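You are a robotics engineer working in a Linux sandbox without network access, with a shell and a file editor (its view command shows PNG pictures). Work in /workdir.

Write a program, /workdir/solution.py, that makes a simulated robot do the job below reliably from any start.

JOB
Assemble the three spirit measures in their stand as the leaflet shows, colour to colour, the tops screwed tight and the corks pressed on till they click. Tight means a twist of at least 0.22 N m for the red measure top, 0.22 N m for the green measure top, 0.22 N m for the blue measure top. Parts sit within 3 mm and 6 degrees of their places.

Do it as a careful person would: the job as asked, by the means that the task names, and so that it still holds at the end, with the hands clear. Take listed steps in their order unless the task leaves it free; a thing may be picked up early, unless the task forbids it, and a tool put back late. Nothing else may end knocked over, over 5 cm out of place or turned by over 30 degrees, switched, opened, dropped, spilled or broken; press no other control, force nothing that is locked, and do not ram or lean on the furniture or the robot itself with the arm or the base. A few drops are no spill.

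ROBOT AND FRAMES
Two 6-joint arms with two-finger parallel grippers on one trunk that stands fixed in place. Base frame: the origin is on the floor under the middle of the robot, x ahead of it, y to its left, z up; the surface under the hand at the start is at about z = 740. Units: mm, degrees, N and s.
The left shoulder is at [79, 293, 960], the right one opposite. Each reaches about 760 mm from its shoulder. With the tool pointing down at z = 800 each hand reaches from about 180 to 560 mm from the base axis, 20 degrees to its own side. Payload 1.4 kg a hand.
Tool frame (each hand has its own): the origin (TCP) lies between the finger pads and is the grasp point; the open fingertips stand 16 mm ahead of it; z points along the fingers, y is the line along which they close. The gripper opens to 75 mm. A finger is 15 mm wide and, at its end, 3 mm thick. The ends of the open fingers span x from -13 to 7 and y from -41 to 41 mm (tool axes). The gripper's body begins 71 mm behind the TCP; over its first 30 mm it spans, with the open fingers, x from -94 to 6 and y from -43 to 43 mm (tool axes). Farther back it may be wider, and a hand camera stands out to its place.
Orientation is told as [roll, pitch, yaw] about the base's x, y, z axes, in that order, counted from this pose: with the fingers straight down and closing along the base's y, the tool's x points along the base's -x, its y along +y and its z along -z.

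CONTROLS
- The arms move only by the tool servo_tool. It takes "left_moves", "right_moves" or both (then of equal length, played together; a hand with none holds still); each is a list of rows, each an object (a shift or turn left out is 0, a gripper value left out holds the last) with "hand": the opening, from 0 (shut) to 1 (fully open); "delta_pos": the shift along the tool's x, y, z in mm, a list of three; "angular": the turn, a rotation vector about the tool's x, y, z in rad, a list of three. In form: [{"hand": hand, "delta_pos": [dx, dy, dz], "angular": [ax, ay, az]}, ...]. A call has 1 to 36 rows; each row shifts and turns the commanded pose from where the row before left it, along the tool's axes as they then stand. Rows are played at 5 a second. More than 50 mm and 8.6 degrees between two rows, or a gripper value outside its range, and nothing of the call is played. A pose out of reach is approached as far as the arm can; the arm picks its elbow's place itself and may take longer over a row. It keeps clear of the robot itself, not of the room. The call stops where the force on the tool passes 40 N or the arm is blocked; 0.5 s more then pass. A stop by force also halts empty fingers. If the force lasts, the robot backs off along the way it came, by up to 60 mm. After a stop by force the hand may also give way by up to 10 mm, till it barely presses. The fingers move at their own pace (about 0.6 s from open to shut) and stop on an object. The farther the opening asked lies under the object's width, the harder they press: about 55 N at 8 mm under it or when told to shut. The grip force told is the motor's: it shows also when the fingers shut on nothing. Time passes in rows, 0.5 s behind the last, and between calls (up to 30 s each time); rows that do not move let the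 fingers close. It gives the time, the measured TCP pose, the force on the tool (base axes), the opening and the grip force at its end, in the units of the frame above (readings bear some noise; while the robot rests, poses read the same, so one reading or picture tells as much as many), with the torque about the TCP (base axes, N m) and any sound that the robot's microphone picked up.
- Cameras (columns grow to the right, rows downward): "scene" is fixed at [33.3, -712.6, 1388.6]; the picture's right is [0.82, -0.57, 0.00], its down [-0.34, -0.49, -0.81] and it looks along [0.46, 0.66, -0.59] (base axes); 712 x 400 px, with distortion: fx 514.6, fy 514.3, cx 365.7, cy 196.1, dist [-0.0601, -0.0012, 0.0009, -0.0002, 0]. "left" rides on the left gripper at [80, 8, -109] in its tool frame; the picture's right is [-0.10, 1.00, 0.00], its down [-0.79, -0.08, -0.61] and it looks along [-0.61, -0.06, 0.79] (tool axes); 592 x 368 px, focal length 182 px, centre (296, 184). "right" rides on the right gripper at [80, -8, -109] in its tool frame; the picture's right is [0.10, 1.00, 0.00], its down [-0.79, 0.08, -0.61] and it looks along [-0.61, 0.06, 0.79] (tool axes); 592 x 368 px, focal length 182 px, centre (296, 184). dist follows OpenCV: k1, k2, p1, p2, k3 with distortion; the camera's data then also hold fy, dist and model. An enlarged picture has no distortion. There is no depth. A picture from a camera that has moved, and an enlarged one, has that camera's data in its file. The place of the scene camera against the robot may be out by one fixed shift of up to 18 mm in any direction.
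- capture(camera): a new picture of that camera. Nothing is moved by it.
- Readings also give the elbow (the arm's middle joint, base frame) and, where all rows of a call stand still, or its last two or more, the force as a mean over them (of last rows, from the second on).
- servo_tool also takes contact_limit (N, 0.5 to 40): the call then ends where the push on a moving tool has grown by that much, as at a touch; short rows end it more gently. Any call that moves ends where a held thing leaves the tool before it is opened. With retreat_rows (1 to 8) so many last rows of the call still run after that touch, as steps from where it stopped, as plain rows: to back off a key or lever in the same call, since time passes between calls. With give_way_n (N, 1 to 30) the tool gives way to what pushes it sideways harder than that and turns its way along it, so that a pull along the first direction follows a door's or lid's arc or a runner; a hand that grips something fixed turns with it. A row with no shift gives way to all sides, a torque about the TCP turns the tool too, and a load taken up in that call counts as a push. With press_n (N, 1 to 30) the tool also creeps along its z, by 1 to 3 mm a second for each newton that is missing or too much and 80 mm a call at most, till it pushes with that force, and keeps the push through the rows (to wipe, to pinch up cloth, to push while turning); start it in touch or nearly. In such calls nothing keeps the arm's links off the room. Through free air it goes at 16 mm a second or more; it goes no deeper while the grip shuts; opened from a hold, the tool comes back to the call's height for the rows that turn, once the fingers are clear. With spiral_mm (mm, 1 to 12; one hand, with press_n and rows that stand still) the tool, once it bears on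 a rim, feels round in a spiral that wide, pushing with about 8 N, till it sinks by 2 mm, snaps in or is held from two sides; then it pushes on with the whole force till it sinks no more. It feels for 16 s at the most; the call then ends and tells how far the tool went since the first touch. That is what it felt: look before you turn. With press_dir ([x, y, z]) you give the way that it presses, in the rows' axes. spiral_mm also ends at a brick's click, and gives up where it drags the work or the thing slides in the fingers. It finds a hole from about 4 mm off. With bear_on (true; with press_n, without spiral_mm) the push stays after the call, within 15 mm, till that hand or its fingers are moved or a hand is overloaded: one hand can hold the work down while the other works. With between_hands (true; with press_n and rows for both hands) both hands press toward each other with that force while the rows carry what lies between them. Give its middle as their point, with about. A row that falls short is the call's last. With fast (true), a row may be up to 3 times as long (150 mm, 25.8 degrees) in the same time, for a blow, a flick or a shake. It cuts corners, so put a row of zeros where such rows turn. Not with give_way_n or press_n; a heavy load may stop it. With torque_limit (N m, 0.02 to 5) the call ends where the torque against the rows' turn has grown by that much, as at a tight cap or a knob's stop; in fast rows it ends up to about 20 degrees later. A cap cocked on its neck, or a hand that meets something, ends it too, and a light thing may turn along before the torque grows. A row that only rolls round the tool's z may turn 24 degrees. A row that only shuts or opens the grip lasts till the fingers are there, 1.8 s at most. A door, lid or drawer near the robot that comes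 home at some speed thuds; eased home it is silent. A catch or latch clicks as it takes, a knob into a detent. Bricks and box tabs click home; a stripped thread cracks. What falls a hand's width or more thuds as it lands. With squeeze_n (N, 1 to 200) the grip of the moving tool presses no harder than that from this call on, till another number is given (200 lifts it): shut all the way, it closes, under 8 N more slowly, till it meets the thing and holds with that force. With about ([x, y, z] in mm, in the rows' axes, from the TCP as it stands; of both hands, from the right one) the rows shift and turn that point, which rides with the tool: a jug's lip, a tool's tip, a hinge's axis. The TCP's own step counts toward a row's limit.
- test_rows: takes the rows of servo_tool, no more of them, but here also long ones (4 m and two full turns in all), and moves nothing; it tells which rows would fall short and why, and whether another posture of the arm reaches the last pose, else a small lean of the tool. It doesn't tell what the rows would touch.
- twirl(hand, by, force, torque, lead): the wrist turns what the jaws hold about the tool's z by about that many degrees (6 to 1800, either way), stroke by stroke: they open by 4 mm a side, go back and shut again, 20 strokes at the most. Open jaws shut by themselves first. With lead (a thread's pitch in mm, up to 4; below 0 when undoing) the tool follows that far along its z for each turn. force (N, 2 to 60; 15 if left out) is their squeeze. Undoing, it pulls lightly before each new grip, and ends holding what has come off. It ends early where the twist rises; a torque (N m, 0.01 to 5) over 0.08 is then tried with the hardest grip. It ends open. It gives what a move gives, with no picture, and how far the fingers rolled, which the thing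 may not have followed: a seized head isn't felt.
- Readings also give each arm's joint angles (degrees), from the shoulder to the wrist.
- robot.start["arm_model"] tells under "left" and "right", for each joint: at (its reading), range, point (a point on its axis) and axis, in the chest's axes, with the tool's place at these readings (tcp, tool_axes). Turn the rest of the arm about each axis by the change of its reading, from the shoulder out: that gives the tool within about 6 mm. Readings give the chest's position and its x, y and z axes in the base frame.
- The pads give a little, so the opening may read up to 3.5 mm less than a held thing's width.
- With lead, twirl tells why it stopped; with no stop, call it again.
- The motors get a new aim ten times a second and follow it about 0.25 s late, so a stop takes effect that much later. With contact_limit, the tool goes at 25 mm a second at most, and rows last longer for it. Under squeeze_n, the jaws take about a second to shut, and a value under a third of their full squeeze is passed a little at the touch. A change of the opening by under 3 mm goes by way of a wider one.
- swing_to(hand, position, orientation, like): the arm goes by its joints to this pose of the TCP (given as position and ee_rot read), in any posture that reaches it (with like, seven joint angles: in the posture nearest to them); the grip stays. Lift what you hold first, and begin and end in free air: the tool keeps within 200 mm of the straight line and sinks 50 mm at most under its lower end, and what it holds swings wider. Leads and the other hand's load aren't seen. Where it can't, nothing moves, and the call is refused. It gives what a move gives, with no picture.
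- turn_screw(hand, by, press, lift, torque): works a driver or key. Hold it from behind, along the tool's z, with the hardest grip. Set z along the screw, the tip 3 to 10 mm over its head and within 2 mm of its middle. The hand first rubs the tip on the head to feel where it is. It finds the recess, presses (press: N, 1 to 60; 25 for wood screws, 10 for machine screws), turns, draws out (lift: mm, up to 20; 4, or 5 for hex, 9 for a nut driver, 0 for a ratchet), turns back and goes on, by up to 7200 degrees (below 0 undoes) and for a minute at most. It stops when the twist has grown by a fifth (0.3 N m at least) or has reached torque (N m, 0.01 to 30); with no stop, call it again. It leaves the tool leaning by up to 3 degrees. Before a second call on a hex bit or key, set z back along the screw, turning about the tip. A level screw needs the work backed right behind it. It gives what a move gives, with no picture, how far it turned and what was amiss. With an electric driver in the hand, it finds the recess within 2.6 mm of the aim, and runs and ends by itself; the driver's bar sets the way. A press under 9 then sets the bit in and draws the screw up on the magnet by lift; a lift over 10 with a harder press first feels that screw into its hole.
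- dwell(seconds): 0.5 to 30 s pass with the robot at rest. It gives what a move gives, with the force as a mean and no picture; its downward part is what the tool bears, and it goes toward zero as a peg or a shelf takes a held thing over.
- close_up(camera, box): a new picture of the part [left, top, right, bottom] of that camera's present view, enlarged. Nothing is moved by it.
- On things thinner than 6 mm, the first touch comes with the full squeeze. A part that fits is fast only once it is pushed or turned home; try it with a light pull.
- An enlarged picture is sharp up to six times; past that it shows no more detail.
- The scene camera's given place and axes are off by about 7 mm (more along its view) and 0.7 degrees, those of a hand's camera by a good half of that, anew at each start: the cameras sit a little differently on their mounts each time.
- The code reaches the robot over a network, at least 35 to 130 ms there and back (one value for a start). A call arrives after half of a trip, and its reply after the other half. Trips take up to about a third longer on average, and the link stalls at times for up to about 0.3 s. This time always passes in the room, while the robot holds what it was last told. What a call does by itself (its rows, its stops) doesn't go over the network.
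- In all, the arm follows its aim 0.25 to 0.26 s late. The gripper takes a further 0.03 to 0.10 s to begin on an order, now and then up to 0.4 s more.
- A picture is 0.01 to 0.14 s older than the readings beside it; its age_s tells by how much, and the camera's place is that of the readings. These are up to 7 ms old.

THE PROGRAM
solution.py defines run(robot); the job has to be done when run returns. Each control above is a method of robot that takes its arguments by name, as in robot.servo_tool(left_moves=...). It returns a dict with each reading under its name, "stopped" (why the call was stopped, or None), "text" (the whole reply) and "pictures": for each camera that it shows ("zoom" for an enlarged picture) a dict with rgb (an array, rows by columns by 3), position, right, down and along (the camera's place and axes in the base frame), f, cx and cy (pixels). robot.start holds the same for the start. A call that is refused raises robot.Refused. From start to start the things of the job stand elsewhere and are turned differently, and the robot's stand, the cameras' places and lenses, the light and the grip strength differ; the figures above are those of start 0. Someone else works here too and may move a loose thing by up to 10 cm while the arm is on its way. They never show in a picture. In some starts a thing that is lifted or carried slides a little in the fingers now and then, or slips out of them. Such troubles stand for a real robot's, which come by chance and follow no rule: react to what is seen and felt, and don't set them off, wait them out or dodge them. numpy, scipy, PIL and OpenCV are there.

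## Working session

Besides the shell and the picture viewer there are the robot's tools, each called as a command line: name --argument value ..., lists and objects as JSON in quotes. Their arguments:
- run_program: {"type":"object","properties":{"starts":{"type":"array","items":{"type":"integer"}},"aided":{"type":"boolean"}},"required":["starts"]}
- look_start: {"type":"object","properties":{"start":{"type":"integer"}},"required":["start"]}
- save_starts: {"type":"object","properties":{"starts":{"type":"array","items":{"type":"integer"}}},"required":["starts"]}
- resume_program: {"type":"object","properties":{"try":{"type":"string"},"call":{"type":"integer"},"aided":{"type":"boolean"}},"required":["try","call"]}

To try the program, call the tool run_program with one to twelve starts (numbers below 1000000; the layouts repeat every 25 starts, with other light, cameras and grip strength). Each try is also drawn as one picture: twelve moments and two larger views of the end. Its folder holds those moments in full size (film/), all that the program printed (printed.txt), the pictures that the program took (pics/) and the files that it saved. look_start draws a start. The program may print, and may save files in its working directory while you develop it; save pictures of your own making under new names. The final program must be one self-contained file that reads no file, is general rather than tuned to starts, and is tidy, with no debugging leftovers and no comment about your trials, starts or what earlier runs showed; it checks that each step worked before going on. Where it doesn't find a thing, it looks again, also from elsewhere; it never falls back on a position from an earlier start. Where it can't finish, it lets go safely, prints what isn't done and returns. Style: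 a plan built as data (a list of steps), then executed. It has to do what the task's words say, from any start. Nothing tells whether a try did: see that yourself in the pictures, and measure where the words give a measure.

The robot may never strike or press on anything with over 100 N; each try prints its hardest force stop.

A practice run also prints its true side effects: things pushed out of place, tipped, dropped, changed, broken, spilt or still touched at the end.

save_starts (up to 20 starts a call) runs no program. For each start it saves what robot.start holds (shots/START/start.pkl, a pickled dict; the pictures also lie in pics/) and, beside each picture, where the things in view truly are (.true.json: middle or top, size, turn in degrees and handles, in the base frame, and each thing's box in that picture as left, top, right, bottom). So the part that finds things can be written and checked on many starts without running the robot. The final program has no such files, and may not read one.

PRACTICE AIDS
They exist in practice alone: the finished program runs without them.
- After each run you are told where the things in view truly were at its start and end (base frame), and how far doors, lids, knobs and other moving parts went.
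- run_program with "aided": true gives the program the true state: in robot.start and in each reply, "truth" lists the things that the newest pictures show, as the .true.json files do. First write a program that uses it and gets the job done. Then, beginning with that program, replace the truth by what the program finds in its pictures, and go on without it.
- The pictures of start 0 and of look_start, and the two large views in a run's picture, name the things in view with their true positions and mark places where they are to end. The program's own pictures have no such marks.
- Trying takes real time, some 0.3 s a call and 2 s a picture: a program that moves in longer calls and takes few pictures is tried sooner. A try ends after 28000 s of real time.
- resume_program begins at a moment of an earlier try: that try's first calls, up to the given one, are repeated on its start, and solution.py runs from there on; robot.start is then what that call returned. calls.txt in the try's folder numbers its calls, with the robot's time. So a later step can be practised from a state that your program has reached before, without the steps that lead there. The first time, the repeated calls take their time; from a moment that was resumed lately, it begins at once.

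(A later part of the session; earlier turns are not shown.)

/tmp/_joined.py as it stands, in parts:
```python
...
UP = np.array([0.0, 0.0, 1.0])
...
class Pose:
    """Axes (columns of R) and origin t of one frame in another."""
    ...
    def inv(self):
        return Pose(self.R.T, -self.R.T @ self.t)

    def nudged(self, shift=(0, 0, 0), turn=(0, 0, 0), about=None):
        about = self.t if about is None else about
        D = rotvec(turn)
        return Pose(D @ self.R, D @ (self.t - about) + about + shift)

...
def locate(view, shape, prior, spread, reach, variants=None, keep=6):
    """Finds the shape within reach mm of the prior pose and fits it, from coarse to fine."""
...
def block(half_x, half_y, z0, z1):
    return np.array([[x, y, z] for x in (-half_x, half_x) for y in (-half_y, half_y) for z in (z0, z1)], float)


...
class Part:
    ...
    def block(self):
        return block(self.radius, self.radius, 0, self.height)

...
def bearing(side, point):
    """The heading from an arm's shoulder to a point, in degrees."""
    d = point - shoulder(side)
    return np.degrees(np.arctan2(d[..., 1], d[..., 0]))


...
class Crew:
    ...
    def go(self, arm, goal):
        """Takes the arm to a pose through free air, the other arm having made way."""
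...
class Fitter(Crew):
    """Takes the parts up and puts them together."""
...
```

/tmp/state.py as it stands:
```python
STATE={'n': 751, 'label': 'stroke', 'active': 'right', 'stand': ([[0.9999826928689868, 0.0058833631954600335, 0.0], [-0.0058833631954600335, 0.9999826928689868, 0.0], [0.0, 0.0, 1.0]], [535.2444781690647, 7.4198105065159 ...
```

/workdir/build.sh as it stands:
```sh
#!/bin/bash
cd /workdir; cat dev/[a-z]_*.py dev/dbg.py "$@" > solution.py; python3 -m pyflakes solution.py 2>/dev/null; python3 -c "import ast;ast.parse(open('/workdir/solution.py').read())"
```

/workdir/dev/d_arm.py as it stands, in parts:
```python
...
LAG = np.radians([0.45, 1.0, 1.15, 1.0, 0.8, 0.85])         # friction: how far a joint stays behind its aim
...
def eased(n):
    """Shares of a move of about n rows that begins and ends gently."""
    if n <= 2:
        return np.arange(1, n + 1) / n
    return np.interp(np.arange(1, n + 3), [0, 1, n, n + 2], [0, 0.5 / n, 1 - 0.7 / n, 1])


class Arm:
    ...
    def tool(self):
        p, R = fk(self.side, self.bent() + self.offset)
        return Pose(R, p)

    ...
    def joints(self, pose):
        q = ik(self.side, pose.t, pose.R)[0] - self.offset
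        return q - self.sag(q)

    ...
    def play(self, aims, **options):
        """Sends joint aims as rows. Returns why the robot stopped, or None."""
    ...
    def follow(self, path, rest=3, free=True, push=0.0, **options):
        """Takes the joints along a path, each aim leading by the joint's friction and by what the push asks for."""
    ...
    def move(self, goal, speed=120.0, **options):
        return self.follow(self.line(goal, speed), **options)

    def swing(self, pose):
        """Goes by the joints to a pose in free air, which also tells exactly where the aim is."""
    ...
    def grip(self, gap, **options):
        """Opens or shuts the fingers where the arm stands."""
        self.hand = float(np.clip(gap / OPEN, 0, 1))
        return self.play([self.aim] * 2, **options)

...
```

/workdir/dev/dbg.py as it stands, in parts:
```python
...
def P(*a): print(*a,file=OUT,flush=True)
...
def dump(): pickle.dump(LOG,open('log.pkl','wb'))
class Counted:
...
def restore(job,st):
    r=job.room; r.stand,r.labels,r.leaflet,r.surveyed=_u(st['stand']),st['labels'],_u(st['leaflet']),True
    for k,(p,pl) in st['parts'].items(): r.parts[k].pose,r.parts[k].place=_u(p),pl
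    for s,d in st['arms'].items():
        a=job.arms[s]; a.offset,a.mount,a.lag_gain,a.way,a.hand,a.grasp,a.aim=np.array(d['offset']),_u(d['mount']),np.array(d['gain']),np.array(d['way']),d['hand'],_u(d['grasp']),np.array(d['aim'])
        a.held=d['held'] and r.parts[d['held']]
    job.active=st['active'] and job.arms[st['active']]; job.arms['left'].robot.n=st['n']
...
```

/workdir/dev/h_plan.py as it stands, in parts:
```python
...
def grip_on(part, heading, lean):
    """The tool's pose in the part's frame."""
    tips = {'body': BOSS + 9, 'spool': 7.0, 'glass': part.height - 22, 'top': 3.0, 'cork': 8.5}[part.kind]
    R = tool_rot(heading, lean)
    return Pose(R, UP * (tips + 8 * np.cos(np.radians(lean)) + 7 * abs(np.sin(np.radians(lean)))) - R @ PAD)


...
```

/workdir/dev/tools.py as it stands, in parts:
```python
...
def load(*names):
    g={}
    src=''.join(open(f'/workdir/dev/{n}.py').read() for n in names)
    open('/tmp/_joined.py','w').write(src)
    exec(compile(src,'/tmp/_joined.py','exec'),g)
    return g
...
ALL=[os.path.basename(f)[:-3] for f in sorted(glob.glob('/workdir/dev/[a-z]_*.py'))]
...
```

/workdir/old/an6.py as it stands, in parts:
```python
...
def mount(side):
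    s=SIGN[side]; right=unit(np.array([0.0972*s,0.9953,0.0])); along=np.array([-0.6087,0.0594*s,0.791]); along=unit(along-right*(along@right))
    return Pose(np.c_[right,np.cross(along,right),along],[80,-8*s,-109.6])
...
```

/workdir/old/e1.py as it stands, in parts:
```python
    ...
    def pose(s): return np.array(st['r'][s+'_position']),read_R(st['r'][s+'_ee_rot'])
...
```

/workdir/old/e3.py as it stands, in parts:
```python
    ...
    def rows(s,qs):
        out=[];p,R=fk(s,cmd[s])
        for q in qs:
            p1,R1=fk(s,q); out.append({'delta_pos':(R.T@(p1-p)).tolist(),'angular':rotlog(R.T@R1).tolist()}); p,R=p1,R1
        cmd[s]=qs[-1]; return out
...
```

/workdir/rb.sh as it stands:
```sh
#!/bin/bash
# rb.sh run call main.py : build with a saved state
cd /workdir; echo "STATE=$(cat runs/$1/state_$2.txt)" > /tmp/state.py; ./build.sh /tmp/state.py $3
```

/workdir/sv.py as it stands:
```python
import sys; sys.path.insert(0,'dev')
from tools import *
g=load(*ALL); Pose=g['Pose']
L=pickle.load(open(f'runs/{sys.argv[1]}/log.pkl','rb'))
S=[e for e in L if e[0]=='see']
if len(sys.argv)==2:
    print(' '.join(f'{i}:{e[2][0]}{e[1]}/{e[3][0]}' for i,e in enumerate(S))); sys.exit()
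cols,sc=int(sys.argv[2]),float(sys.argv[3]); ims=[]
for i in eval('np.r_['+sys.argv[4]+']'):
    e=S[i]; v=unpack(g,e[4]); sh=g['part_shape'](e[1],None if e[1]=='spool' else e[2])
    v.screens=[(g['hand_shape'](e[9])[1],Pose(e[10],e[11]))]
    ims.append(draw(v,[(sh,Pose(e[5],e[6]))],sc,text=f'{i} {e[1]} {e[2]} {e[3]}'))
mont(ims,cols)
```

```bash
cd /workdir; cat runs/014_start2/out.txt | tr -s ' ' | sed 's/gap.*gf/gf/' | paste - - | cut -c1-290 | sed 's/TRUTH top \[[^]]*\]//; s/body \[[^]]*\]//'
```

```text
  yaw 155.0 tilt 0;  yaw 88.0 tilt 0;	4 lag [ 0.23 -0.42 -0.31 0.7 1.43 0.83] F [6.2, 1.4, 1.6] T [0.09, 0.04, 0.13] gf 37.5 W [17.27 4.88 2.04 -1.76 4.37 1.11] turned -3.8
  yaw 153.0 tilt 4;  yaw 88.0 tilt 4;	8 lag [ 0.23 -0.52 0.01 0.52 1.52 0.69] F [5.2, 0.9, 0.9] T [0.09, 0.0, 0.14] gf 38.0 W [13.04 3.67 0.86 -1.34 3.27 0.78] turned -7.9
  yaw 148.0 tilt 4;  yaw 88.0 tilt 4;	12 lag [ 0.09 -0.29 -0.39 0.88 1.31 0.9 ] F [4.9, 1.8, 1.2] T [0.08, 0.08, 0.14] gf 37.4 W [17.96 5.17 1.97 -1.8 4.56 0.94] turned -11.6
  yaw 145.0 tilt 4;  yaw 88.0 tilt 4;	14 lag [ 0.25 -0.52 0.02 0.63 1.67 0.81] F [5.2, 1.1, 0.8] T [0.12, 0.05, 0.14] gf 37.7 W [12.44 3.83 0.74 -1.36 3.14 0.61] turned -13.7
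  yaw 143.0 tilt 4;  yaw 88.0 tilt 4;	16 lag [ 0.12 -0.77 0.54 0.19 1.56 1.01] F [5.7, 0.8, 2.2] T [0.12, 0.07, 0.22] gf 37.6 W [ 5.91 1.32 -0.96 -0.54 1.43 0.22] turned -15.4
  yaw 141.0 tilt 4;  yaw 88.0 tilt 4;	18 lag [ 0.12 -0.28 -0.38 0.98 1.67 1.22] F [3.7, 1.4, -0.2] T [0.03, 0.0, 0.24] gf 37.4 W [17.38 5.57 1.83 -1.87 4.43 0.7 ] turned -17.1
  yaw 139.0 tilt 4;  yaw 88.0 tilt 4;	20 lag [ 0.16 -0.42 -0.09 0.79 1.79 1.09] F [4.0, 1.1, 3.1] T [0.1, 0.07, 0.28] gf 37.3 W [13.72 4.43 0.95 -1.51 3.47 0.5 ] turned -19.2
  yaw 137.0 tilt 4;  yaw 88.0 tilt 4;	22 lag [ 0.13 -0.66 0.38 0.39 1.93 1.48] F [4.0, 2.0, 1.2] T [0.07, 0.09, 0.26] gf 37.5 W [ 7.83 2.41 -0.51 -0.85 1.93 0.15] turned -20.8
  yaw 136.0 tilt 4;  yaw 88.0 tilt 4;	24 lag [ 0.04 -0.55 0.22 0.56 1.81 1.62] F [5.8, 1.8, 0.8] T [0.09, 0.1, 0.32] gf 37.5 W [ 9.89 3.01 -0.07 -1.02 2.48 0.19] turned -22.6
  yaw 134.0 tilt 4;  yaw 88.0 tilt 4;	26 lag [ 0.14 -0.57 0.25 0.58 2.11 1.78] F [4.6, 1.1, 1.1] T [0.05, 0.06, 0.33] gf 38.1 W [ 9.35 3.26 -0.14 -1.08 2.35 0.09] turned -24.4
  yaw 132.0 tilt 4;  yaw 88.0 tilt 4;	28 lag [ 0.09 -0.54 0.22 0.65 2.08 1.83] F [5.0, 1.4, 1.8] T [0.15, 0.06, 0.36] gf 37.5 W [ 9.8 3.36 -0.06 -1.11 2.47 0.07] turned -26.3
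  yaw 130.0 tilt 4;  yaw 88.0 tilt 4;	30 lag [ 0.08 -0.56 0.26 0.66 2.22 2.17] F [5.3, 2.0, 1.5] T [0.1, 0.05, 0.42] gf 37.1 W [ 9.22 3.33 -0.19 -1.07 2.33 -0.04] turned -27.9
  yaw 129.0 tilt 4;  yaw 88.0 tilt 4;	32 lag [ 0.05 -0.61 0.36 0.66 2.26 2.2 ] F [4.9, 1.0, 0.8] T [0.06, 0.02, 0.47] gf 37.0 W [ 8.05 2.84 -0.43 -0.93 2.04 -0.11] turned -29.8
  yaw 127.0 tilt 4;  yaw 88.0 tilt 4;	34 lag [ 0.03 -0.5 0.13 1.01 2.36 2.51] F [4.8, 1.7, 0.9] T [0.08, 0.08, 0.49] gf 38.0 W [10.77 4.1 0.34 -1.29 2.79 -0.13] turned -31.4
  yaw 125.0 tilt 4;  yaw 88.0 tilt 4;	36 lag [-0.03 -0.38 -0.15 1.44 2.29 2.53] F [5.7, 0.7, 1.1] T [0.08, 0.03, 0.5] gf 36.9 W [14.01 5.4 1.27 -1.67 3.7 -0.1 ] turned -33.4
  yaw 124.0 tilt 4;  yaw 88.0 tilt 4;	38 lag [-0.16 -0.41 -0.05 1.36 2.21 2.96] F [3.6, 0.2, 1.5] T [0.1, 0.05, 0.57] gf 37.3 W [12.97 4.79 0.96 -1.46 3.43 -0.23] turned -34.9
  yaw 122.0 tilt 4;  yaw 88.0 tilt 4;	40 lag [-0.13 -0.44 0.02 1.37 2.33 3.06] F [4.8, 2.3, 0.3] T [0.05, -0.03, 0.61] gf 37.4 W [12.09 4.66 0.78 -1.41 3.22 -0.31] turned -36.8
  yaw 120.0 tilt 4;  yaw 88.0 tilt 4;	42 lag [-0.09 -0.48 0.07 1.45 2.57 3.68] F [3.4, 1.0, -1.3] T [0.03, -0.05, 0.66] gf 37.7 W [11.31 4.76 0.7 -1.39 3.06 -0.48] turned -38.1
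  yaw 119.0 tilt 4;  yaw 88.0 tilt 4;	44 lag [-0.04 2.81 -2.12 3.07 2.64 3.69] F [-3.8, -2.9, 0.7] T [0.1, -0.05, 0.67] gf 37.1 W [-5.44 -2.66 -2.44 0.59 -1.32 -0.6 ] turned -40.1
  yaw 118.0 tilt 4;  yaw 88.0 tilt 4;	46 lag [-0.23 2.75 -2.04 3.19 1.96 3.69] F [-3.0, -1.8, 0.7] T [0.03, -0.05, 0.66] gf 36.0 W [-6.04 -3.76 -2.5 0.89 -1.43 -0.48] turned -42.2
  yaw 117.0 tilt 3;  yaw 88.0 tilt 3;	48 lag [-0.05 2.71 -2. 3.26 1.81 2.9 ] F [-2.8, -1.2, 0.1] T [0.0, -0.06, 0.43] gf 35.2 W [-6.77 -3.85 -2.56 0.87 -1.61 -0.34] turned -45.1
  yaw 117.0 tilt 3;  yaw 88.0 tilt 3;	50 lag [-0.04 2.75 -2.07 3.25 1.06 1.43] F [-3.3, -2.0, 0.8] T [0.05, -0.06, 0.24] gf 32.2 W [-5.65 -4.01 -2.39 0.86 -1.35 0. ] turned -48.8
  yaw 117.0 tilt 2;  yaw 88.0 tilt 2;	52 lag [ 0. 2.69 -2. 3.09 1.16 1.66] F [-3.4, -1.7, 1.3] T [0.04, -0.06, 0.28] gf 31.0 W [-6.75 -4.34 -2.62 0.96 -1.66 -0.02] turned -50.6
  yaw 117.0 tilt 1;  yaw 88.0 tilt 1;	54 lag [ 0.12 2.65 -1.94 3.01 1.76 2.77] F [-2.8, -3.0, 1.5] T [0.0, -0.04, 0.49] gf 30.0 W [-7.89 -3.99 -2.79 0.92 -1.94 -0.26] turned -51.4
  yaw 117.0 tilt 1;  yaw 88.0 tilt 1;	56 lag [ 0.05 2.7 -2.02 2.99 1.69 3.11] F [-2.7, -3.7, 1.1] T [0.06, -0.04, 0.6] gf 30.2 W [-6.91 -3.7 -2.66 0.87 -1.69 -0.29] turned -53.0
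  yaw 117.0 tilt 1;  yaw 88.0 tilt 1;	58 lag [-0.05 2.6 -1.81 2.77 1.66 3.67] F [-3.4, -3.1, 0.8] T [0.06, -0.03, 0.73] gf 30.0 W [-9.35 -5.17 -3.33 1.27 -2.35 -0.28] turned -54.5
  yaw 117.0 tilt 2;  yaw 88.0 tilt 2;	60 lag [-0.04 2.51 -1.53 2.39 1.89 4.12] F [-3.8, -3.5, 0.2] T [0.04, -0.07, 0.72] gf 29.4 W [-12.58 -6.67 -4.37 1.66 -3.28 -0.26] turned -56.0
  yaw 116.0 tilt 2;  yaw 88.0 tilt 2;	62 lag [ 0.05 2.48 -1.5 2.44 2.16 4.36] F [-4.4, -3.3, 0.1] T [0.02, -0.04, 0.78] gf 33.7 W [-13.23 -6.63 -4.44 1.63 -3.44 -0.3 ] turned -57.7
  yaw 114.0 tilt 2;  yaw 88.0 tilt 2;	64 lag [-0.09 2.39 -1.29 2.24 1.91 4.34] F [-3.9, -4.2, 0.1] T [0.11, -0.02, 0.87] gf 33.4 W [-15.55 -8.57 -5.17 2.09 -4.1 -0.11] turned -59.7
  yaw 112.0 tilt 2;  yaw 88.0 tilt 2;	66 lag [-0.08 2.55 -1.6 2.58 2.16 4.94] F [-2.8, -3.7, 1.0] T [0.04, -0.03, 0.9] gf 32.8 W [-12. -6.37 -4.16 1.56 -3.09 -0.34] turned -61.1
  yaw 111.0 tilt 2;  yaw 88.0 tilt 2;	 TRUTH top [550.0, -85.0, 873.0] yaw 112.0 tilt 0; body [550.0, -85.0, 805.0] yaw 89.0 tilt 0;
```

```bash
cd /workdir; cat > a6.py <<'E'
import sys; sys.path.insert(0,'dev')
from tools import *
g=load(*ALL)
for r in sys.argv[1:]:
    L=pickle.load(open(f'runs/{r}/log.pkl','rb'))
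    for e in L:
        if e[0]=='lag': print('LAG',e[1][0],'way',e[4].astype(int),'lag',np.degrees(e[3]-e[2]),'run',np.degrees(e[5]).round(0),'gain',e[7][0,1:4],e[7][1,1:4])
        if e[0]=='step':
            _,side,q0,aim0,way0,ch,aim,loose,q1,gain=e
            print('  step w0',way0.astype(int),'want',np.degrees(ch),'got',np.degrees(q1-q0),'lag',np.degrees(aim-q1))
E
python3 a6.py 013_start2 | tr -s ' ' | head -50
```

```text
LAG r way [ 0 1 -1 1 0 0] lag [-0.01 2.11 -2.64 1.9 0.16 0.01] run [0. 0. 9. 9. 0. 0.] gain [0.75 0.56 1.07] [1.03 1.04 0.91]
LAG r way [ 0 -1 1 -1 0 0] lag [-0.3 -1.62 0.01 -0.22 -0.12 -0.54] run [ 0. 10. 18. 3. 0. 0.] gain [0.75 0.56 1.07] [1.03 1.04 0.91]
LAG r way [-1 1 1 -1 -1 -1] lag [-0.51 1.59 0.63 -0.66 -0.89 -1.01] run [0. 1. 7. 8. 0. 1.] gain [0.75 0.34 1.07] [0.97 1.04 0.63]
 step w0 [-1 1 1 -1 -1 -1] want [ 0. 0. 1.17 -0.98 -0.45 0. ] got [ 0.12 -0.02 1.43 -0.95 -0.36 0.1 ] lag [-0.13 -0.14 0.25 -0.68 -0.99 -0.14]
 step w0 [-1 1 1 -1 -1 -1] want [ 0. 0. -0.35 0. 0.27 0. ] got [ 0.1 -0.17 -0.93 -0.14 0.71 -0.11] lag [-0.11 0.02 -0.83 0.35 0.58 0.07]
 step w0 [-1 1 -1 -1 1 -1] want [0. 0.46 0. 0.66 0. 0. ] got [ 0.05 0.29 0.01 0.57 -0.14 0.1 ] lag [-0.06 1.65 -0.42 1.22 0.09 -0.14]
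LAG r way [-1 1 -1 1 -1 -1] lag [-0.56 1.66 -1.51 1.49 -0.9 -0.89] run [ 8. 6. 11. 13. 42. 84.] gain [0.8 0.4 1.07] [0.97 1.04 0.65]
 step w0 [-1 1 -1 1 -1 -1] want [0. 0. 0. 0.49 0.78 0.33] got [ 0.13 0. -0.18 0.61 1.26 0.71] lag [-0.16 -0.12 -0.26 1.12 0.54 0.62]
 step w0 [-1 1 -1 1 1 1] want [-0.34 0. 0.43 -0.45 -0.9 -0.21] got [-0.24 0.01 0.79 -0.65 -0.99 -0.41] lag [-0.59 -0.13 0.24 -0.51 -1.03 -0.85]
LAG r way [-1 1 -1 1 -1 -1] lag [-0.59 1.86 -1.9 1.23 -0.96 -1.09] run [ 8. 6. 11. 13. 42. 83.] gain [0.84 0.4 1.24] [0.97 1.1 0.65]
 step w0 [-1 1 -1 1 -1 -1] want [-0.29 0. 0.4 -0.88 0. 0. ] got [-0.33 0.07 1.11 -1.16 0.01 0.1 ] lag [-0.49 -0.13 -0.13 -0.42 -0.08 -0.17]
 step w0 [-1 1 1 -1 -1 -1] want [ 0. 0. -0.76 0.28 0. 0.44] got [ 0.12 -0.19 -0.32 0.24 -0.01 0.99] lag [-0.17 0.14 -2.12 1.33 -0.06 0.44]
LAG r way [-1 1 -1 1 -1 -1] lag [-0.54 1.89 -1.86 1.5 -1.04 -1.05] run [ 8. 6. 11. 13. 42. 83.] gain [0.91 0.4 1.23] [0.97 1.26 0.65]
 step w0 [-1 1 -1 1 -1 -1] want [ 0. 0. 0.35 -0.45 0.3 0.43] got [ 0.11 -0.04 0.53 -0.34 0.7 0.99] lag [-0.16 0.03 0.41 -0.81 0.61 0.43]
 step w0 [-1 1 1 -1 1 1] want [ 0. 0. 0. -0.36 0.22 0.2 ] got [ 0.03 -0.04 -0.01 -0.8 0.3 0.5 ] lag [-0.09 0.03 -0.58 -0.21 0.72 0.55]
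LAG r way [-1 1 -1 1 -1 -1] lag [-0.6 2.04 -2.14 1.72 -0.95 -0.96] run [ 8. 6. 11. 13. 42. 84.] gain [0.96 0.4 1.34] [0.97 1.34 0.65]
 step w0 [-1 1 -1 1 -1 -1] want [0. 0. 0. 0. 0.72 0.61] got [ 0.07 -0.06 0.24 0.05 0.95 1.08] lag [-0.14 0.1 -0.92 0.37 0.79 0.52]
 step w0 [-1 1 -1 1 1 1] want [ 0. 0. 0. -0.37 0.24 0. ] got [ 0.16 0.03 0. -0.71 0.72 -0.09] lag [-0.22 0.02 -0.69 -0.36 0.32 0.02]
LAG r way [-1 1 -1 1 -1 -1] lag [-0.53 2.16 -2.4 1.39 -0.98 -0.94] run [ 8. 6. 11. 13. 42. 84.] gain [1.02 0.4 1.49] [0.97 1.47 0.65]
 step w0 [-1 1 -1 1 -1 -1] want [ 0. 0.44 -0.6 0. 0.27 0. ] got [ 0.11 0.07 -0.07 -0.03 0.66 0.1 ] lag [-0.17 2.36 -2.62 0.43 0.63 -0.16]
 step w0 [-1 1 -1 1 1 -1] want [ 0. 0. 0. -0.47 0.27 0.36] got [ 0.03 -0.01 -0.24 -1.02 0.28 0.5 ] lag [-0.09 0.11 -0.55 -0.15 0.79 0.85]
LAG r way [-1 1 -1 1 -1 -1] lag [-0.62 2.14 -2.31 1.84 -1.01 -1.03] run [ 8. 6. 11. 13. 42. 83.] gain [1.08 0.4 1.45] [0.97 1.64 0.65]
 step w0 [-1 1 -1 1 -1 -1] want [0. 0. 0. 0. 0.76 1.24] got [ 0.09 -0.02 -0.2 0.14 1.16 1.81] lag [-0.16 0.16 -0.63 0.34 0.62 0.42]
 step w0 [-1 1 -1 1 1 1] want [ 0. 0. 0.36 -0.28 0. -0.68] got [ 0.01 0.04 1.43 -0.74 -0.1 -0.9 ] lag [-0.09 0.09 -0.48 -0.25 0.01 -0.91]
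LAG r way [-1 1 -1 1 -1 -1] lag [-0.57 2.25 -2.69 1.77 -1.04 -1.16] run [ 8. 6. 11. 13. 41. 84.] gain [1.12 0.4 1.61] [0.97 1.71 0.65]
 step w0 [-1 1 -1 1 -1 -1] want [ 0. 0. 0. -0.36 0.32 0.2 ] got [ 0.13 -0. -0.24 -1.03 0.93 0.81] lag [-0.2 0.18 -0.7 -0.04 0.41 0.38]
 step w0 [-1 1 -1 -1 1 1] want [ 0. 0. 0.35 0.44 0. -0.2 ] got [ 0.02 0.03 2.04 0.14 -0.09 -0.3 ] lag [-0.09 0.14 -1.1 2.03 -0.02 -1.1 ]
LAG r way [-1 1 -1 1 -1 -1] lag [-0.61 2.32 -2.65 1.58 -1.05 -1. ] run [ 8. 6. 11. 13. 41. 84.] gain [1.16 0.4 1.67] [0.97 1.87 0.65]
 step w0 [-1 1 -1 1 -1 -1] want [-0.17 0. 0.35 -0.71 0. 0.26] got [-0.06 0.04 1.93 -1.38 0.12 0.8 ] lag [-0.69 0.17 -0.99 -0.03 -0.23 0.45]
 step w0 [-1 1 1 -1 -1 1] want [ 0. 0. -1.62 0.69 0.24 0. ] got [ 0.11 -0.15 -1.63 0.9 0.68 -0.1 ] lag [-0.19 0.36 -2.55 1.49 0.59 0. ]
LAG r way [-1 1 -1 1 -1 -1] lag [-0.68 2.58 -3.01 1.96 -1.08 -0.89] run [ 8. 6. 11. 13. 42. 83.] gain [1.2 0.4 1.64] [0.97 1.95 0.65]
 step w0 [-1 1 -1 1 -1 -1] want [-0.24 0. 0.35 -0.51 0. 0.41] got [-0.09 0.13 1.35 -1.09 0.09 1.1 ] lag [-0.78 0.16 -0.41 -0.12 -0.21 0.3 ]
 step w0 [-1 1 1 -1 -1 1] want [ 0. 0. -1.24 0.76 0.45 0. ] got [ 0.11 -0.25 -1.79 1.22 0.99 0. ] lag [-0.21 0.53 -2.23 1.37 0.48 -0.07]
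LAG r way [-1 1 -1 1 -1 -1] lag [-0.66 2.49 -2.8 1.51 -1.1 -1.08] run [ 8. 6. 11. 13. 42. 84.] gain [1.28 0.4 1.77] [0.97 2.11 0.65]
 step w0 [-1 1 -1 1 -1 -1] want [ 0. 0. 0.35 -0.69 0.45 0.32] got [ 0.12 0.07 1.38 -1.09 1.16 0.81] lag [-0.23 0.24 -0.44 -0.32 0.32 0.5 ]
 step w0 [-1 1 1 -1 1 1] want [ 0. 0. -1.19 0.45 0. 0.2 ] got [-0.02 -0.16 -1.19 0.5 -0.01 0.6 ] lag [-0.09 0.47 -2.82 1.67 -0.13 0.45]
LAG r way [-1 1 -1 1 -1 -1] lag [-0.75 2.68 -3.23 1.91 -1.25 -1.23] run [ 8. 6. 11. 13. 42. 84.] gain [1.31 0.4 1.67] [0.97 2.15 0.65]
 step w0 [-1 1 -1 1 -1 -1] want [-0.22 0. 0.35 -0.55 -0.2 0. ] got [-0.1 0.03 1.61 -0.83 -0.15 0.09] lag [-0.81 0.34 -0.67 -0.43 -1.19 -0.21]
 step w0 [-1 1 1 -1 -1 -1] want [ 0. 0. -1.32 0.3 0.41 0.23] got [ 0.14 -0.12 -1.23 0.25 0.92 0.79] lag [-0.27 0.49 -3.09 1.87 0.51 0.43]
LAG r way [-1 1 -1 1 -1 -1] lag [-0.67 2.43 -2.67 1.86 -1.08 -1.19] run [ 8. 6. 11. 13. 43. 84.] gain [1.37 0.4 1.76] [0.97 2.29 0.65]
 step w0 [-1 1 -1 1 -1 -1] want [0. 0. 0. 0.38 0.49 0. ] got [ 0.11 -0.02 -0.23 0.71 0.84 0.11] lag [-0.24 0.37 -0.92 1.47 0.67 -0.26]
 step w0 [-1 1 -1 1 1 -1] want [ 0. 0. 0.44 -0.64 0.23 0.28] got [ 0.15 0.07 1.76 -1.03 0.82 0.99] lag [-0.27 0.28 -0.73 -0.32 0.21 0.28]
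LAG r way [-1 1 -1 1 -1 -1] lag [-0.81 2.73 -3.29 1.99 -1.32 -1.26] run [ 8. 6. 11. 13. 41. 84.] gain [1.35 0.4 1.8 ] [0.97 2.21 0.65]
 step w0 [-1 1 -1 1 -1 -1] want [ 0. 0. 0. -0.28 0.58 0.4 ] got [ 0.12 -0.06 0.02 -1.17 1.21 1.19] lag [-0.27 0.46 -1.24 0.18 0.39 0.2 ]
 step w0 [-1 1 -1 -1 1 1] want [-0.29 0. 0.35 0.39 -0.84 -0.27] got [-0.25 0.12 1.4 0.97 -1.13 -0.41] lag [-0.77 0.28 -0.45 1.36 -1.13 -1.2 ]
LAG r way [-1 1 -1 1 -1 -1] lag [-0.38 1.83 -1.18 0.39 0.55 0.94] run [ 8. 6. 12. 14. 41. 80.] gain [1.41 0.4 1.88] [0.97 2.33 0.65]
 step w0 [-1 1 -1 1 -1 -1] want [0. 0. 0.43 0. 0.75 0. ] got [-0.02 0.13 -0.15 0.71 -0.01 -0.9 ] lag [-0.06 0.11 1.16 -0.39 1.78 1.05]
 step w0 [-1 1 1 1 1 -1] want [ 0. 0. 0.45 -0.58 0.91 1. ] got [-0.01 -0.01 0.09 -0.09 0. 0.1 ] lag [-0.07 0.26 0.87 -1.19 1.7 1.89]
LAG r way [-1 1 -1 1 -1 -1] lag [-0.34 1.7 -0.83 -0.11 0.55 1.26] run [ 8. 6. 11. 13. 41. 80.] gain [1.24 0.4 1.28] [0.97 1.77 0.65]
 step w0 [-1 1 -1 1 -1 -1] want [ 0. 0. 0.44 -0.28 0.24 0.44] got [ 0.03 0.03 -0.27 0.24 0.08 0.11] lag [-0.06 0.1 1.29 -1.22 1.19 1.33]
```

```bash
cd /workdir; cat > e12.py <<'E'

def run(robot):
    job=Fitter(Counted(robot)); restore(job,STATE); room=job.room; arm=job.arms['right']
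    try:
        arm.move(arm.tool().nudged(UP*40),60)
        part=room.parts['top','blue']; part.pose=Pose(t=part.pose.t)
        b=bearing('right',part.pose.t)
        at=lambda h:(part.pose*grip_on(part,h,30)).nudged(UP*60)
        job.go(arm,at(b)); arm.swing(at(b))
        def look(tag):
            view=job.look(arm,part.pose(part.block()),[part],14)
            f=locate(view,part.shape,part.pose,(8,8,8,1,1,3),14)
            LOG.append(('flex',tag,arm.q.copy(),arm.aim.copy(),view.pose.inv()(f.pose(UP*14)),f.support,arm.offset,arm.mount.R,arm.mount.t))
        base=arm.aim.copy()
        for j in range(6):
            w=np.degrees(LAG[j]); e=np.eye(6)[j]
            for d in (-2.5*w,2.5*w,1.5*w,0.9*w,0.5*w,0.2*w,-0.2*w,-0.6*w,-2.0*w,-1.0*w,-0.4*w,0,0.3*w,0.6*w,w,0):
                aim=base+e*np.radians(d); arm.play([(aim+arm.aim)/2,aim,aim,aim]); look(j)
        def band(tag):
            out=[]
            for s in (1,-1,1):
                aim=base+s*np.radians(2.5)*np.array([1,-1,1,1,1,1]); arm.play(list(np.linspace(arm.aim,aim,6)[1:])+[aim]*4); out.append(np.degrees(arm.aim-arm.q))
            P(tag,'centre',(out[1]+out[2])/2,'half',(out[2]-out[1])/2)
        band('start')
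        for k in range(10):
            for a,c in ((42,-42),(-42,42)): arm.follow([arm.joints(at(b+a+(c-a)*s)) for s in eased(12)],free=False)
        band('after sweeps')
        t=arm.reply['clock']; arm.swing(at(b)); P('swing took',arm.reply['clock']-t); band('after swing')
        for k in range(20): arm.play([arm.aim]*2)
        band('after still calls')
        for k in range(6): arm.grip(0,squeeze_n=6); arm.grip(59)
        band('after grips')
    finally: dump()
E
./rb.sh 010_start2 599 e12.py
```

```text
(no output)
```

resume_program --try "010_start2" --call 599

```text
start 2: the program ran to its end; ended at 1131 s after 265 calls; force stops 0; side effects: none; picture: runs/015_start2/film.png
truly, at the start (base frame, mm): red measure body middle [649.0, 62.0, 781.0], turned 50.0 degrees; valve spool middle [661.0, 373.0, 750.0], turned -76.0 degrees; short sight glass middle [620.0, 190.0, 758.0], turned -163.0 degrees; green measure body middle [467.0, 220.0, 788.0], turned 68.0 degrees; valve spool middle [395.0, 138.0, 750.0], turned 53.0 degrees; medium sight glass middle [349.0, -15.0, 764.0], turned 5.0 degrees; blue measure body middle [307.0, 181.0, 797.0], turned 106.0 degrees; valve spool middle [441.0, 302.0, 750.0], turned 65.0 degrees; tall sight glass middle [387.0, 389.0, 774.0], turned -98.0 degrees; red measure top middle [700.0, -357.0, 757.0], turned 121.0 degrees; red collared cork middle [424.0, 52.0, 754.0], turned -50.0 degrees; green measure top middle [567.0, -274.0, 757.0], turned 168.0 degrees; green collared cork middle [425.0, -290.0, 754.0], turned 58.0 degrees; blue measure top middle [429.0, -151.0, 757.0], turned 140.0 degrees; blue collared cork middle [625.0, -128.0, 754.0], turned 66.0 degrees
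truly, at the end (base frame, mm): red measure body middle [551.0, 104.0, 789.0], turned 90.0 degrees; valve spool middle [550.0, -83.0, 803.0], turned 100.0 degrees; short sight glass middle [551.0, 105.0, 806.0], turned 167.0 degrees; green measure body middle [549.0, 10.0, 796.0], turned 90.0 degrees; valve spool middle [551.0, 104.0, 803.0], turned 60.0 degrees; medium sight glass middle [549.0, 10.0, 812.0], turned 22.0 degrees; blue measure body middle [550.0, -84.0, 805.0], turned 90.0 degrees; valve spool middle [549.0, 10.0, 803.0], turned 19.0 degrees; tall sight glass middle [550.0, -84.0, 822.0], turned -150.0 degrees; red measure top middle [700.0, -357.0, 757.0], turned 121.0 degrees; red collared cork middle [424.0, 52.0, 754.0], turned -50.0 degrees; green measure top middle [549.0, 10.0, 858.0], turned -115.0 degrees; green collared cork middle [425.0, -290.0, 754.0], turned 58.0 degrees; blue measure top middle [550.0, -84.0, 877.0], turned 141.0 degrees; blue collared cork middle [625.0, -128.0, 754.0], turned 66.0 degrees; leaflet middle [810.0, -4.0, 873.0], turned -94.0 degrees
```

```bash
cd /workdir; cat runs/015_start2/out.txt; cat > a7.py <<'E'
import sys; sys.path.insert(0,'dev')
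from tools import *
g=load(*ALL); Pose=g['Pose']
L=[e for e in pickle.load(open('runs/015_start2/log.pkl','rb')) if e[0]=='flex']
off=L[0][6]; M=Pose(L[0][7],L[0][8])
def cam(q): 
    p,R=g['fk']('right',q+off); return Pose(R,p)*M
for j in range(6):
    E=[e for e in L if e[1]==j]; W=cam(E[1][2])(E[1][4])
    print('joint',j+1); rows=[]
    for e in E:
        pred=lambda q:(lambda p:p[:2]/p[2])(cam(q).inv()(W))
        q=E[1][2].copy(); q[j]=e[2][j]
        d=np.zeros(6); d[j]=1e-4; s=(pred(q+d)-pred(q))/1e-4
        dq=(e[4][:2]/e[4][2]-pred(q))@s/(s@s)
        rows.append(np.degrees([e[3][j]-E[1][3][j],e[2][j]-E[1][2][j],e[3][j]-e[2][j],e[2][j]+dq-E[1][2][j],dq,np.abs(np.delete(e[2]-E[1][2],j)).max()]))
    for n,r in zip(['aim ','q   ','lag ','link','l-q ','oth '],np.array(rows).T): print(' ',n,' '.join('%5.2f'%v for v in r))
E
python3 a7.py
```

```text
start centre [-0.05 -0.35 -0.   -0.11 -0.07 -0.13] half [ 0.37 -1.6   0.89  0.5   0.73  0.76]
after sweeps centre [ 0.1   0.01 -0.79  0.54  0.09  0.12] half [ 0.29 -1.63  1.05  0.55  0.7   0.8 ]
swing took 2.0
after swing centre [ 0.07  0.01 -0.61 -0.05  0.04  0.12] half [ 0.34 -1.51  0.8   0.63  0.74  0.7 ]
after still calls centre [ 0.05 -0.11 -0.2  -0.08 -0.07  0.08] half [ 0.47 -1.66  0.99  0.72  0.76  0.65]
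after grips centre [ 0.11 -0.39 -0.05 -0.1  -0.1  -0.03] half [ 0.42 -1.65  0.79  0.75  0.83  0.74]
joint 1
  aim  -2.25  0.00 -0.45 -0.72 -0.90 -1.03 -1.22 -1.39 -2.03 -1.58 -1.31 -1.12 -0.99 -0.86 -0.67 -1.12
  q    -1.62  0.00 -0.22 -0.34 -0.38 -0.41 -0.54 -0.71 -1.37 -1.28 -1.06 -1.00 -1.00 -0.98 -0.90 -0.98
  lag  -0.44  0.19 -0.04 -0.19 -0.34 -0.44 -0.49 -0.50 -0.47 -0.11 -0.06  0.06  0.19  0.31  0.41  0.04
  link -1.24  0.00  0.00  0.00 -0.01 -0.03 -0.10 -0.30 -0.99 -1.00 -1.00 -0.99 -0.98 -0.97 -0.92 -0.90
  l-q   0.38  0.00  0.22  0.34  0.37  0.38  0.44  0.41  0.39  0.28  0.06  0.01  0.02  0.01 -0.02  0.07
  oth   0.12  0.00  0.02  0.09  0.10  0.13  0.16  0.17  0.11  0.13  0.18  0.15  0.16  0.17  0.16  0.16
joint 2
  aim  -5.00  0.00 -1.00 -1.60 -2.00 -2.30 -2.70 -3.10 -4.50 -3.50 -2.90 -2.50 -2.20 -1.90 -1.50 -2.50
  q    -1.04  0.00 -0.09 -0.07 -0.08 -0.10 -0.12 -0.13 -0.76 -0.76 -0.75 -0.74 -0.73 -0.71 -0.69 -0.72
  lag  -2.16  1.80  0.89  0.27 -0.12 -0.40 -0.78 -1.17 -1.94 -0.95 -0.35  0.04  0.33  0.60  0.99  0.02
  link -0.87  0.00  0.06  0.04  0.06  0.04  0.01 -0.02 -0.67 -0.70 -0.73 -0.75 -0.76 -0.77 -0.78 -0.79
  l-q   0.17 -0.00  0.14  0.12  0.14  0.14  0.13  0.12  0.09  0.06  0.02 -0.01 -0.03 -0.06 -0.09 -0.07
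  oth   0.25  0.00  0.09  0.14  0.25  0.33  0.32  0.33  0.42  0.32  0.32  0.31  0.29  0.30  0.20  0.31
joint 3
  aim  -5.75  0.00 -1.15 -1.84 -2.30 -2.64 -3.11 -3.57 -5.17 -4.03 -3.33 -2.87 -2.53 -2.18 -1.72 -2.87
  q    -4.57  0.00  0.05 -0.96 -1.40 -1.41 -1.48 -2.20 -4.17 -4.02 -3.13 -2.96 -2.81 -2.59 -1.61 -1.59
  lag  -0.82  0.36 -0.84 -0.52 -0.55 -0.88 -1.27 -1.00 -0.65  0.35  0.15  0.44  0.64  0.76  0.24 -0.93
  link -4.76  0.00 -0.01 -1.06 -1.45 -1.47 -1.58 -2.28 -4.29 -4.05 -3.19 -2.94 -2.83 -2.58 -1.58 -1.59
  l-q  -0.19  0.00 -0.06 -0.10 -0.05 -0.06 -0.10 -0.07 -0.12 -0.03 -0.06  0.01 -0.02  0.01  0.03  0.00
  oth   0.15  0.00  0.07  0.10  0.09  0.08  0.09  0.14  0.16  0.10  0.11  0.11  0.12  0.14  0.11  0.13
joint 4
  aim  -5.00  0.00 -1.00 -1.60 -2.00 -2.30 -2.70 -3.10 -4.50 -3.50 -2.90 -2.50 -2.20 -1.90 -1.50 -2.50
  q    -2.83  0.00  0.32  0.21  0.08 -0.39 -1.20 -1.53 -2.99 -2.92 -2.90 -2.52 -1.96 -1.97 -1.59 -1.60
  lag  -1.25  0.92 -0.40 -0.89 -1.17 -1.00 -0.58 -0.65 -0.59  0.34  0.92  0.94  0.68  0.99  1.01  0.02
  link -2.59  0.00  0.26  0.12  0.07 -0.56 -1.43 -1.81 -3.25 -3.26 -3.27 -2.88 -2.37 -2.39 -2.04 -2.05
  l-q   0.24 -0.00 -0.05 -0.09 -0.01 -0.18 -0.23 -0.28 -0.26 -0.34 -0.37 -0.35 -0.41 -0.42 -0.45 -0.45
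  oth   0.12  0.00  0.07  0.08  0.08  0.12  0.17  0.20  0.23  0.26  0.29  0.25  0.25  0.26  0.28  0.25
joint 5
  aim  -4.00  0.00 -0.80 -1.28 -1.60 -1.84 -2.16 -2.48 -3.60 -2.80 -2.32 -2.00 -1.76 -1.52 -1.20 -2.00
  q    -2.38  0.00 -0.10 -0.26 -0.36 -0.31 -0.71 -0.72 -1.83 -1.88 -1.87 -1.68 -1.59 -1.58 -1.20 -1.29
  lag  -0.95  0.66 -0.04 -0.36 -0.58 -0.87 -0.79 -1.10 -1.10 -0.26  0.22  0.34  0.49  0.73  0.66 -0.05
  link -2.05  0.00  0.02  0.01  0.01 -0.00 -0.44 -0.45 -1.53 -1.59 -1.59 -1.59 -1.59 -1.60 -1.17 -1.17
  l-q   0.33  0.00  0.12  0.27  0.36  0.30  0.27  0.27  0.30  0.29  0.28  0.09 -0.01 -0.01  0.03  0.12
  oth   0.02  0.00  0.05  0.09  0.09  0.05  0.06  0.06  0.04  0.11  0.11  0.07  0.08  0.13  0.14  0.15
joint 6
  aim  -4.25  0.00 -0.85 -1.36 -1.70 -1.96 -2.30 -2.64 -3.83 -2.98 -2.47 -2.13 -1.87 -1.62 -1.28 -2.13
  q    -2.60  0.00  0.00 -0.10 -0.10 -0.40 -0.80 -0.80 -2.10 -2.00 -1.99 -2.00 -1.50 -1.49 -1.10 -1.20
  lag  -0.80  0.86  0.00 -0.41 -0.75 -0.70 -0.64 -0.98 -0.87 -0.12  0.38  0.73  0.49  0.73  0.68 -0.07
  link -2.45 -0.00  0.03  0.04  0.06 -0.25 -0.59 -0.59 -1.87 -1.87 -1.84 -1.84 -1.40 -1.33 -0.95 -0.93
  l-q   0.15 -0.00  0.03  0.14  0.16  0.15  0.21  0.22  0.23  0.14  0.15  0.16  0.10  0.16  0.15  0.27
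  oth   0.06  0.00  0.06  0.07  0.07  0.06  0.06  0.06  0.04  0.03  0.09  0.08  0.08  0.10  0.06  0.07
```

```bash
cd /workdir; python3 sv.py 010_start2; python3 sv.py 010_start2 2 1.15 7,13,29,33
```

```text
0:btop/t 1:btop/t 2:btop/t 3:btop/h 4:btop/h 5:bbody/s 6:btop/h 7:bbody/s 8:btop/h 9:bbody/s 10:btop/h 11:bbody/s 12:btop/h 13:bbody/s 14:btop/h 15:bbody/s 16:btop/h 17:bbody/s 18:btop/h 19:bbody/s 20:btop/s 21:bbody/s 22:gtop/t 23:gtop/t 24:gtop/t 25:gtop/h 26:gtop/h 27:gbody/s 28:gtop/h 29:gbody/s 30:gtop/h 31:gbody/s 32:gtop/h 33:gbody/s 34:gtop/h 35:gbody/s 36:gtop/h 37:gbody/s 38:gtop/h 39:gbody/s 40:gtop/s 41:gbody/s
```

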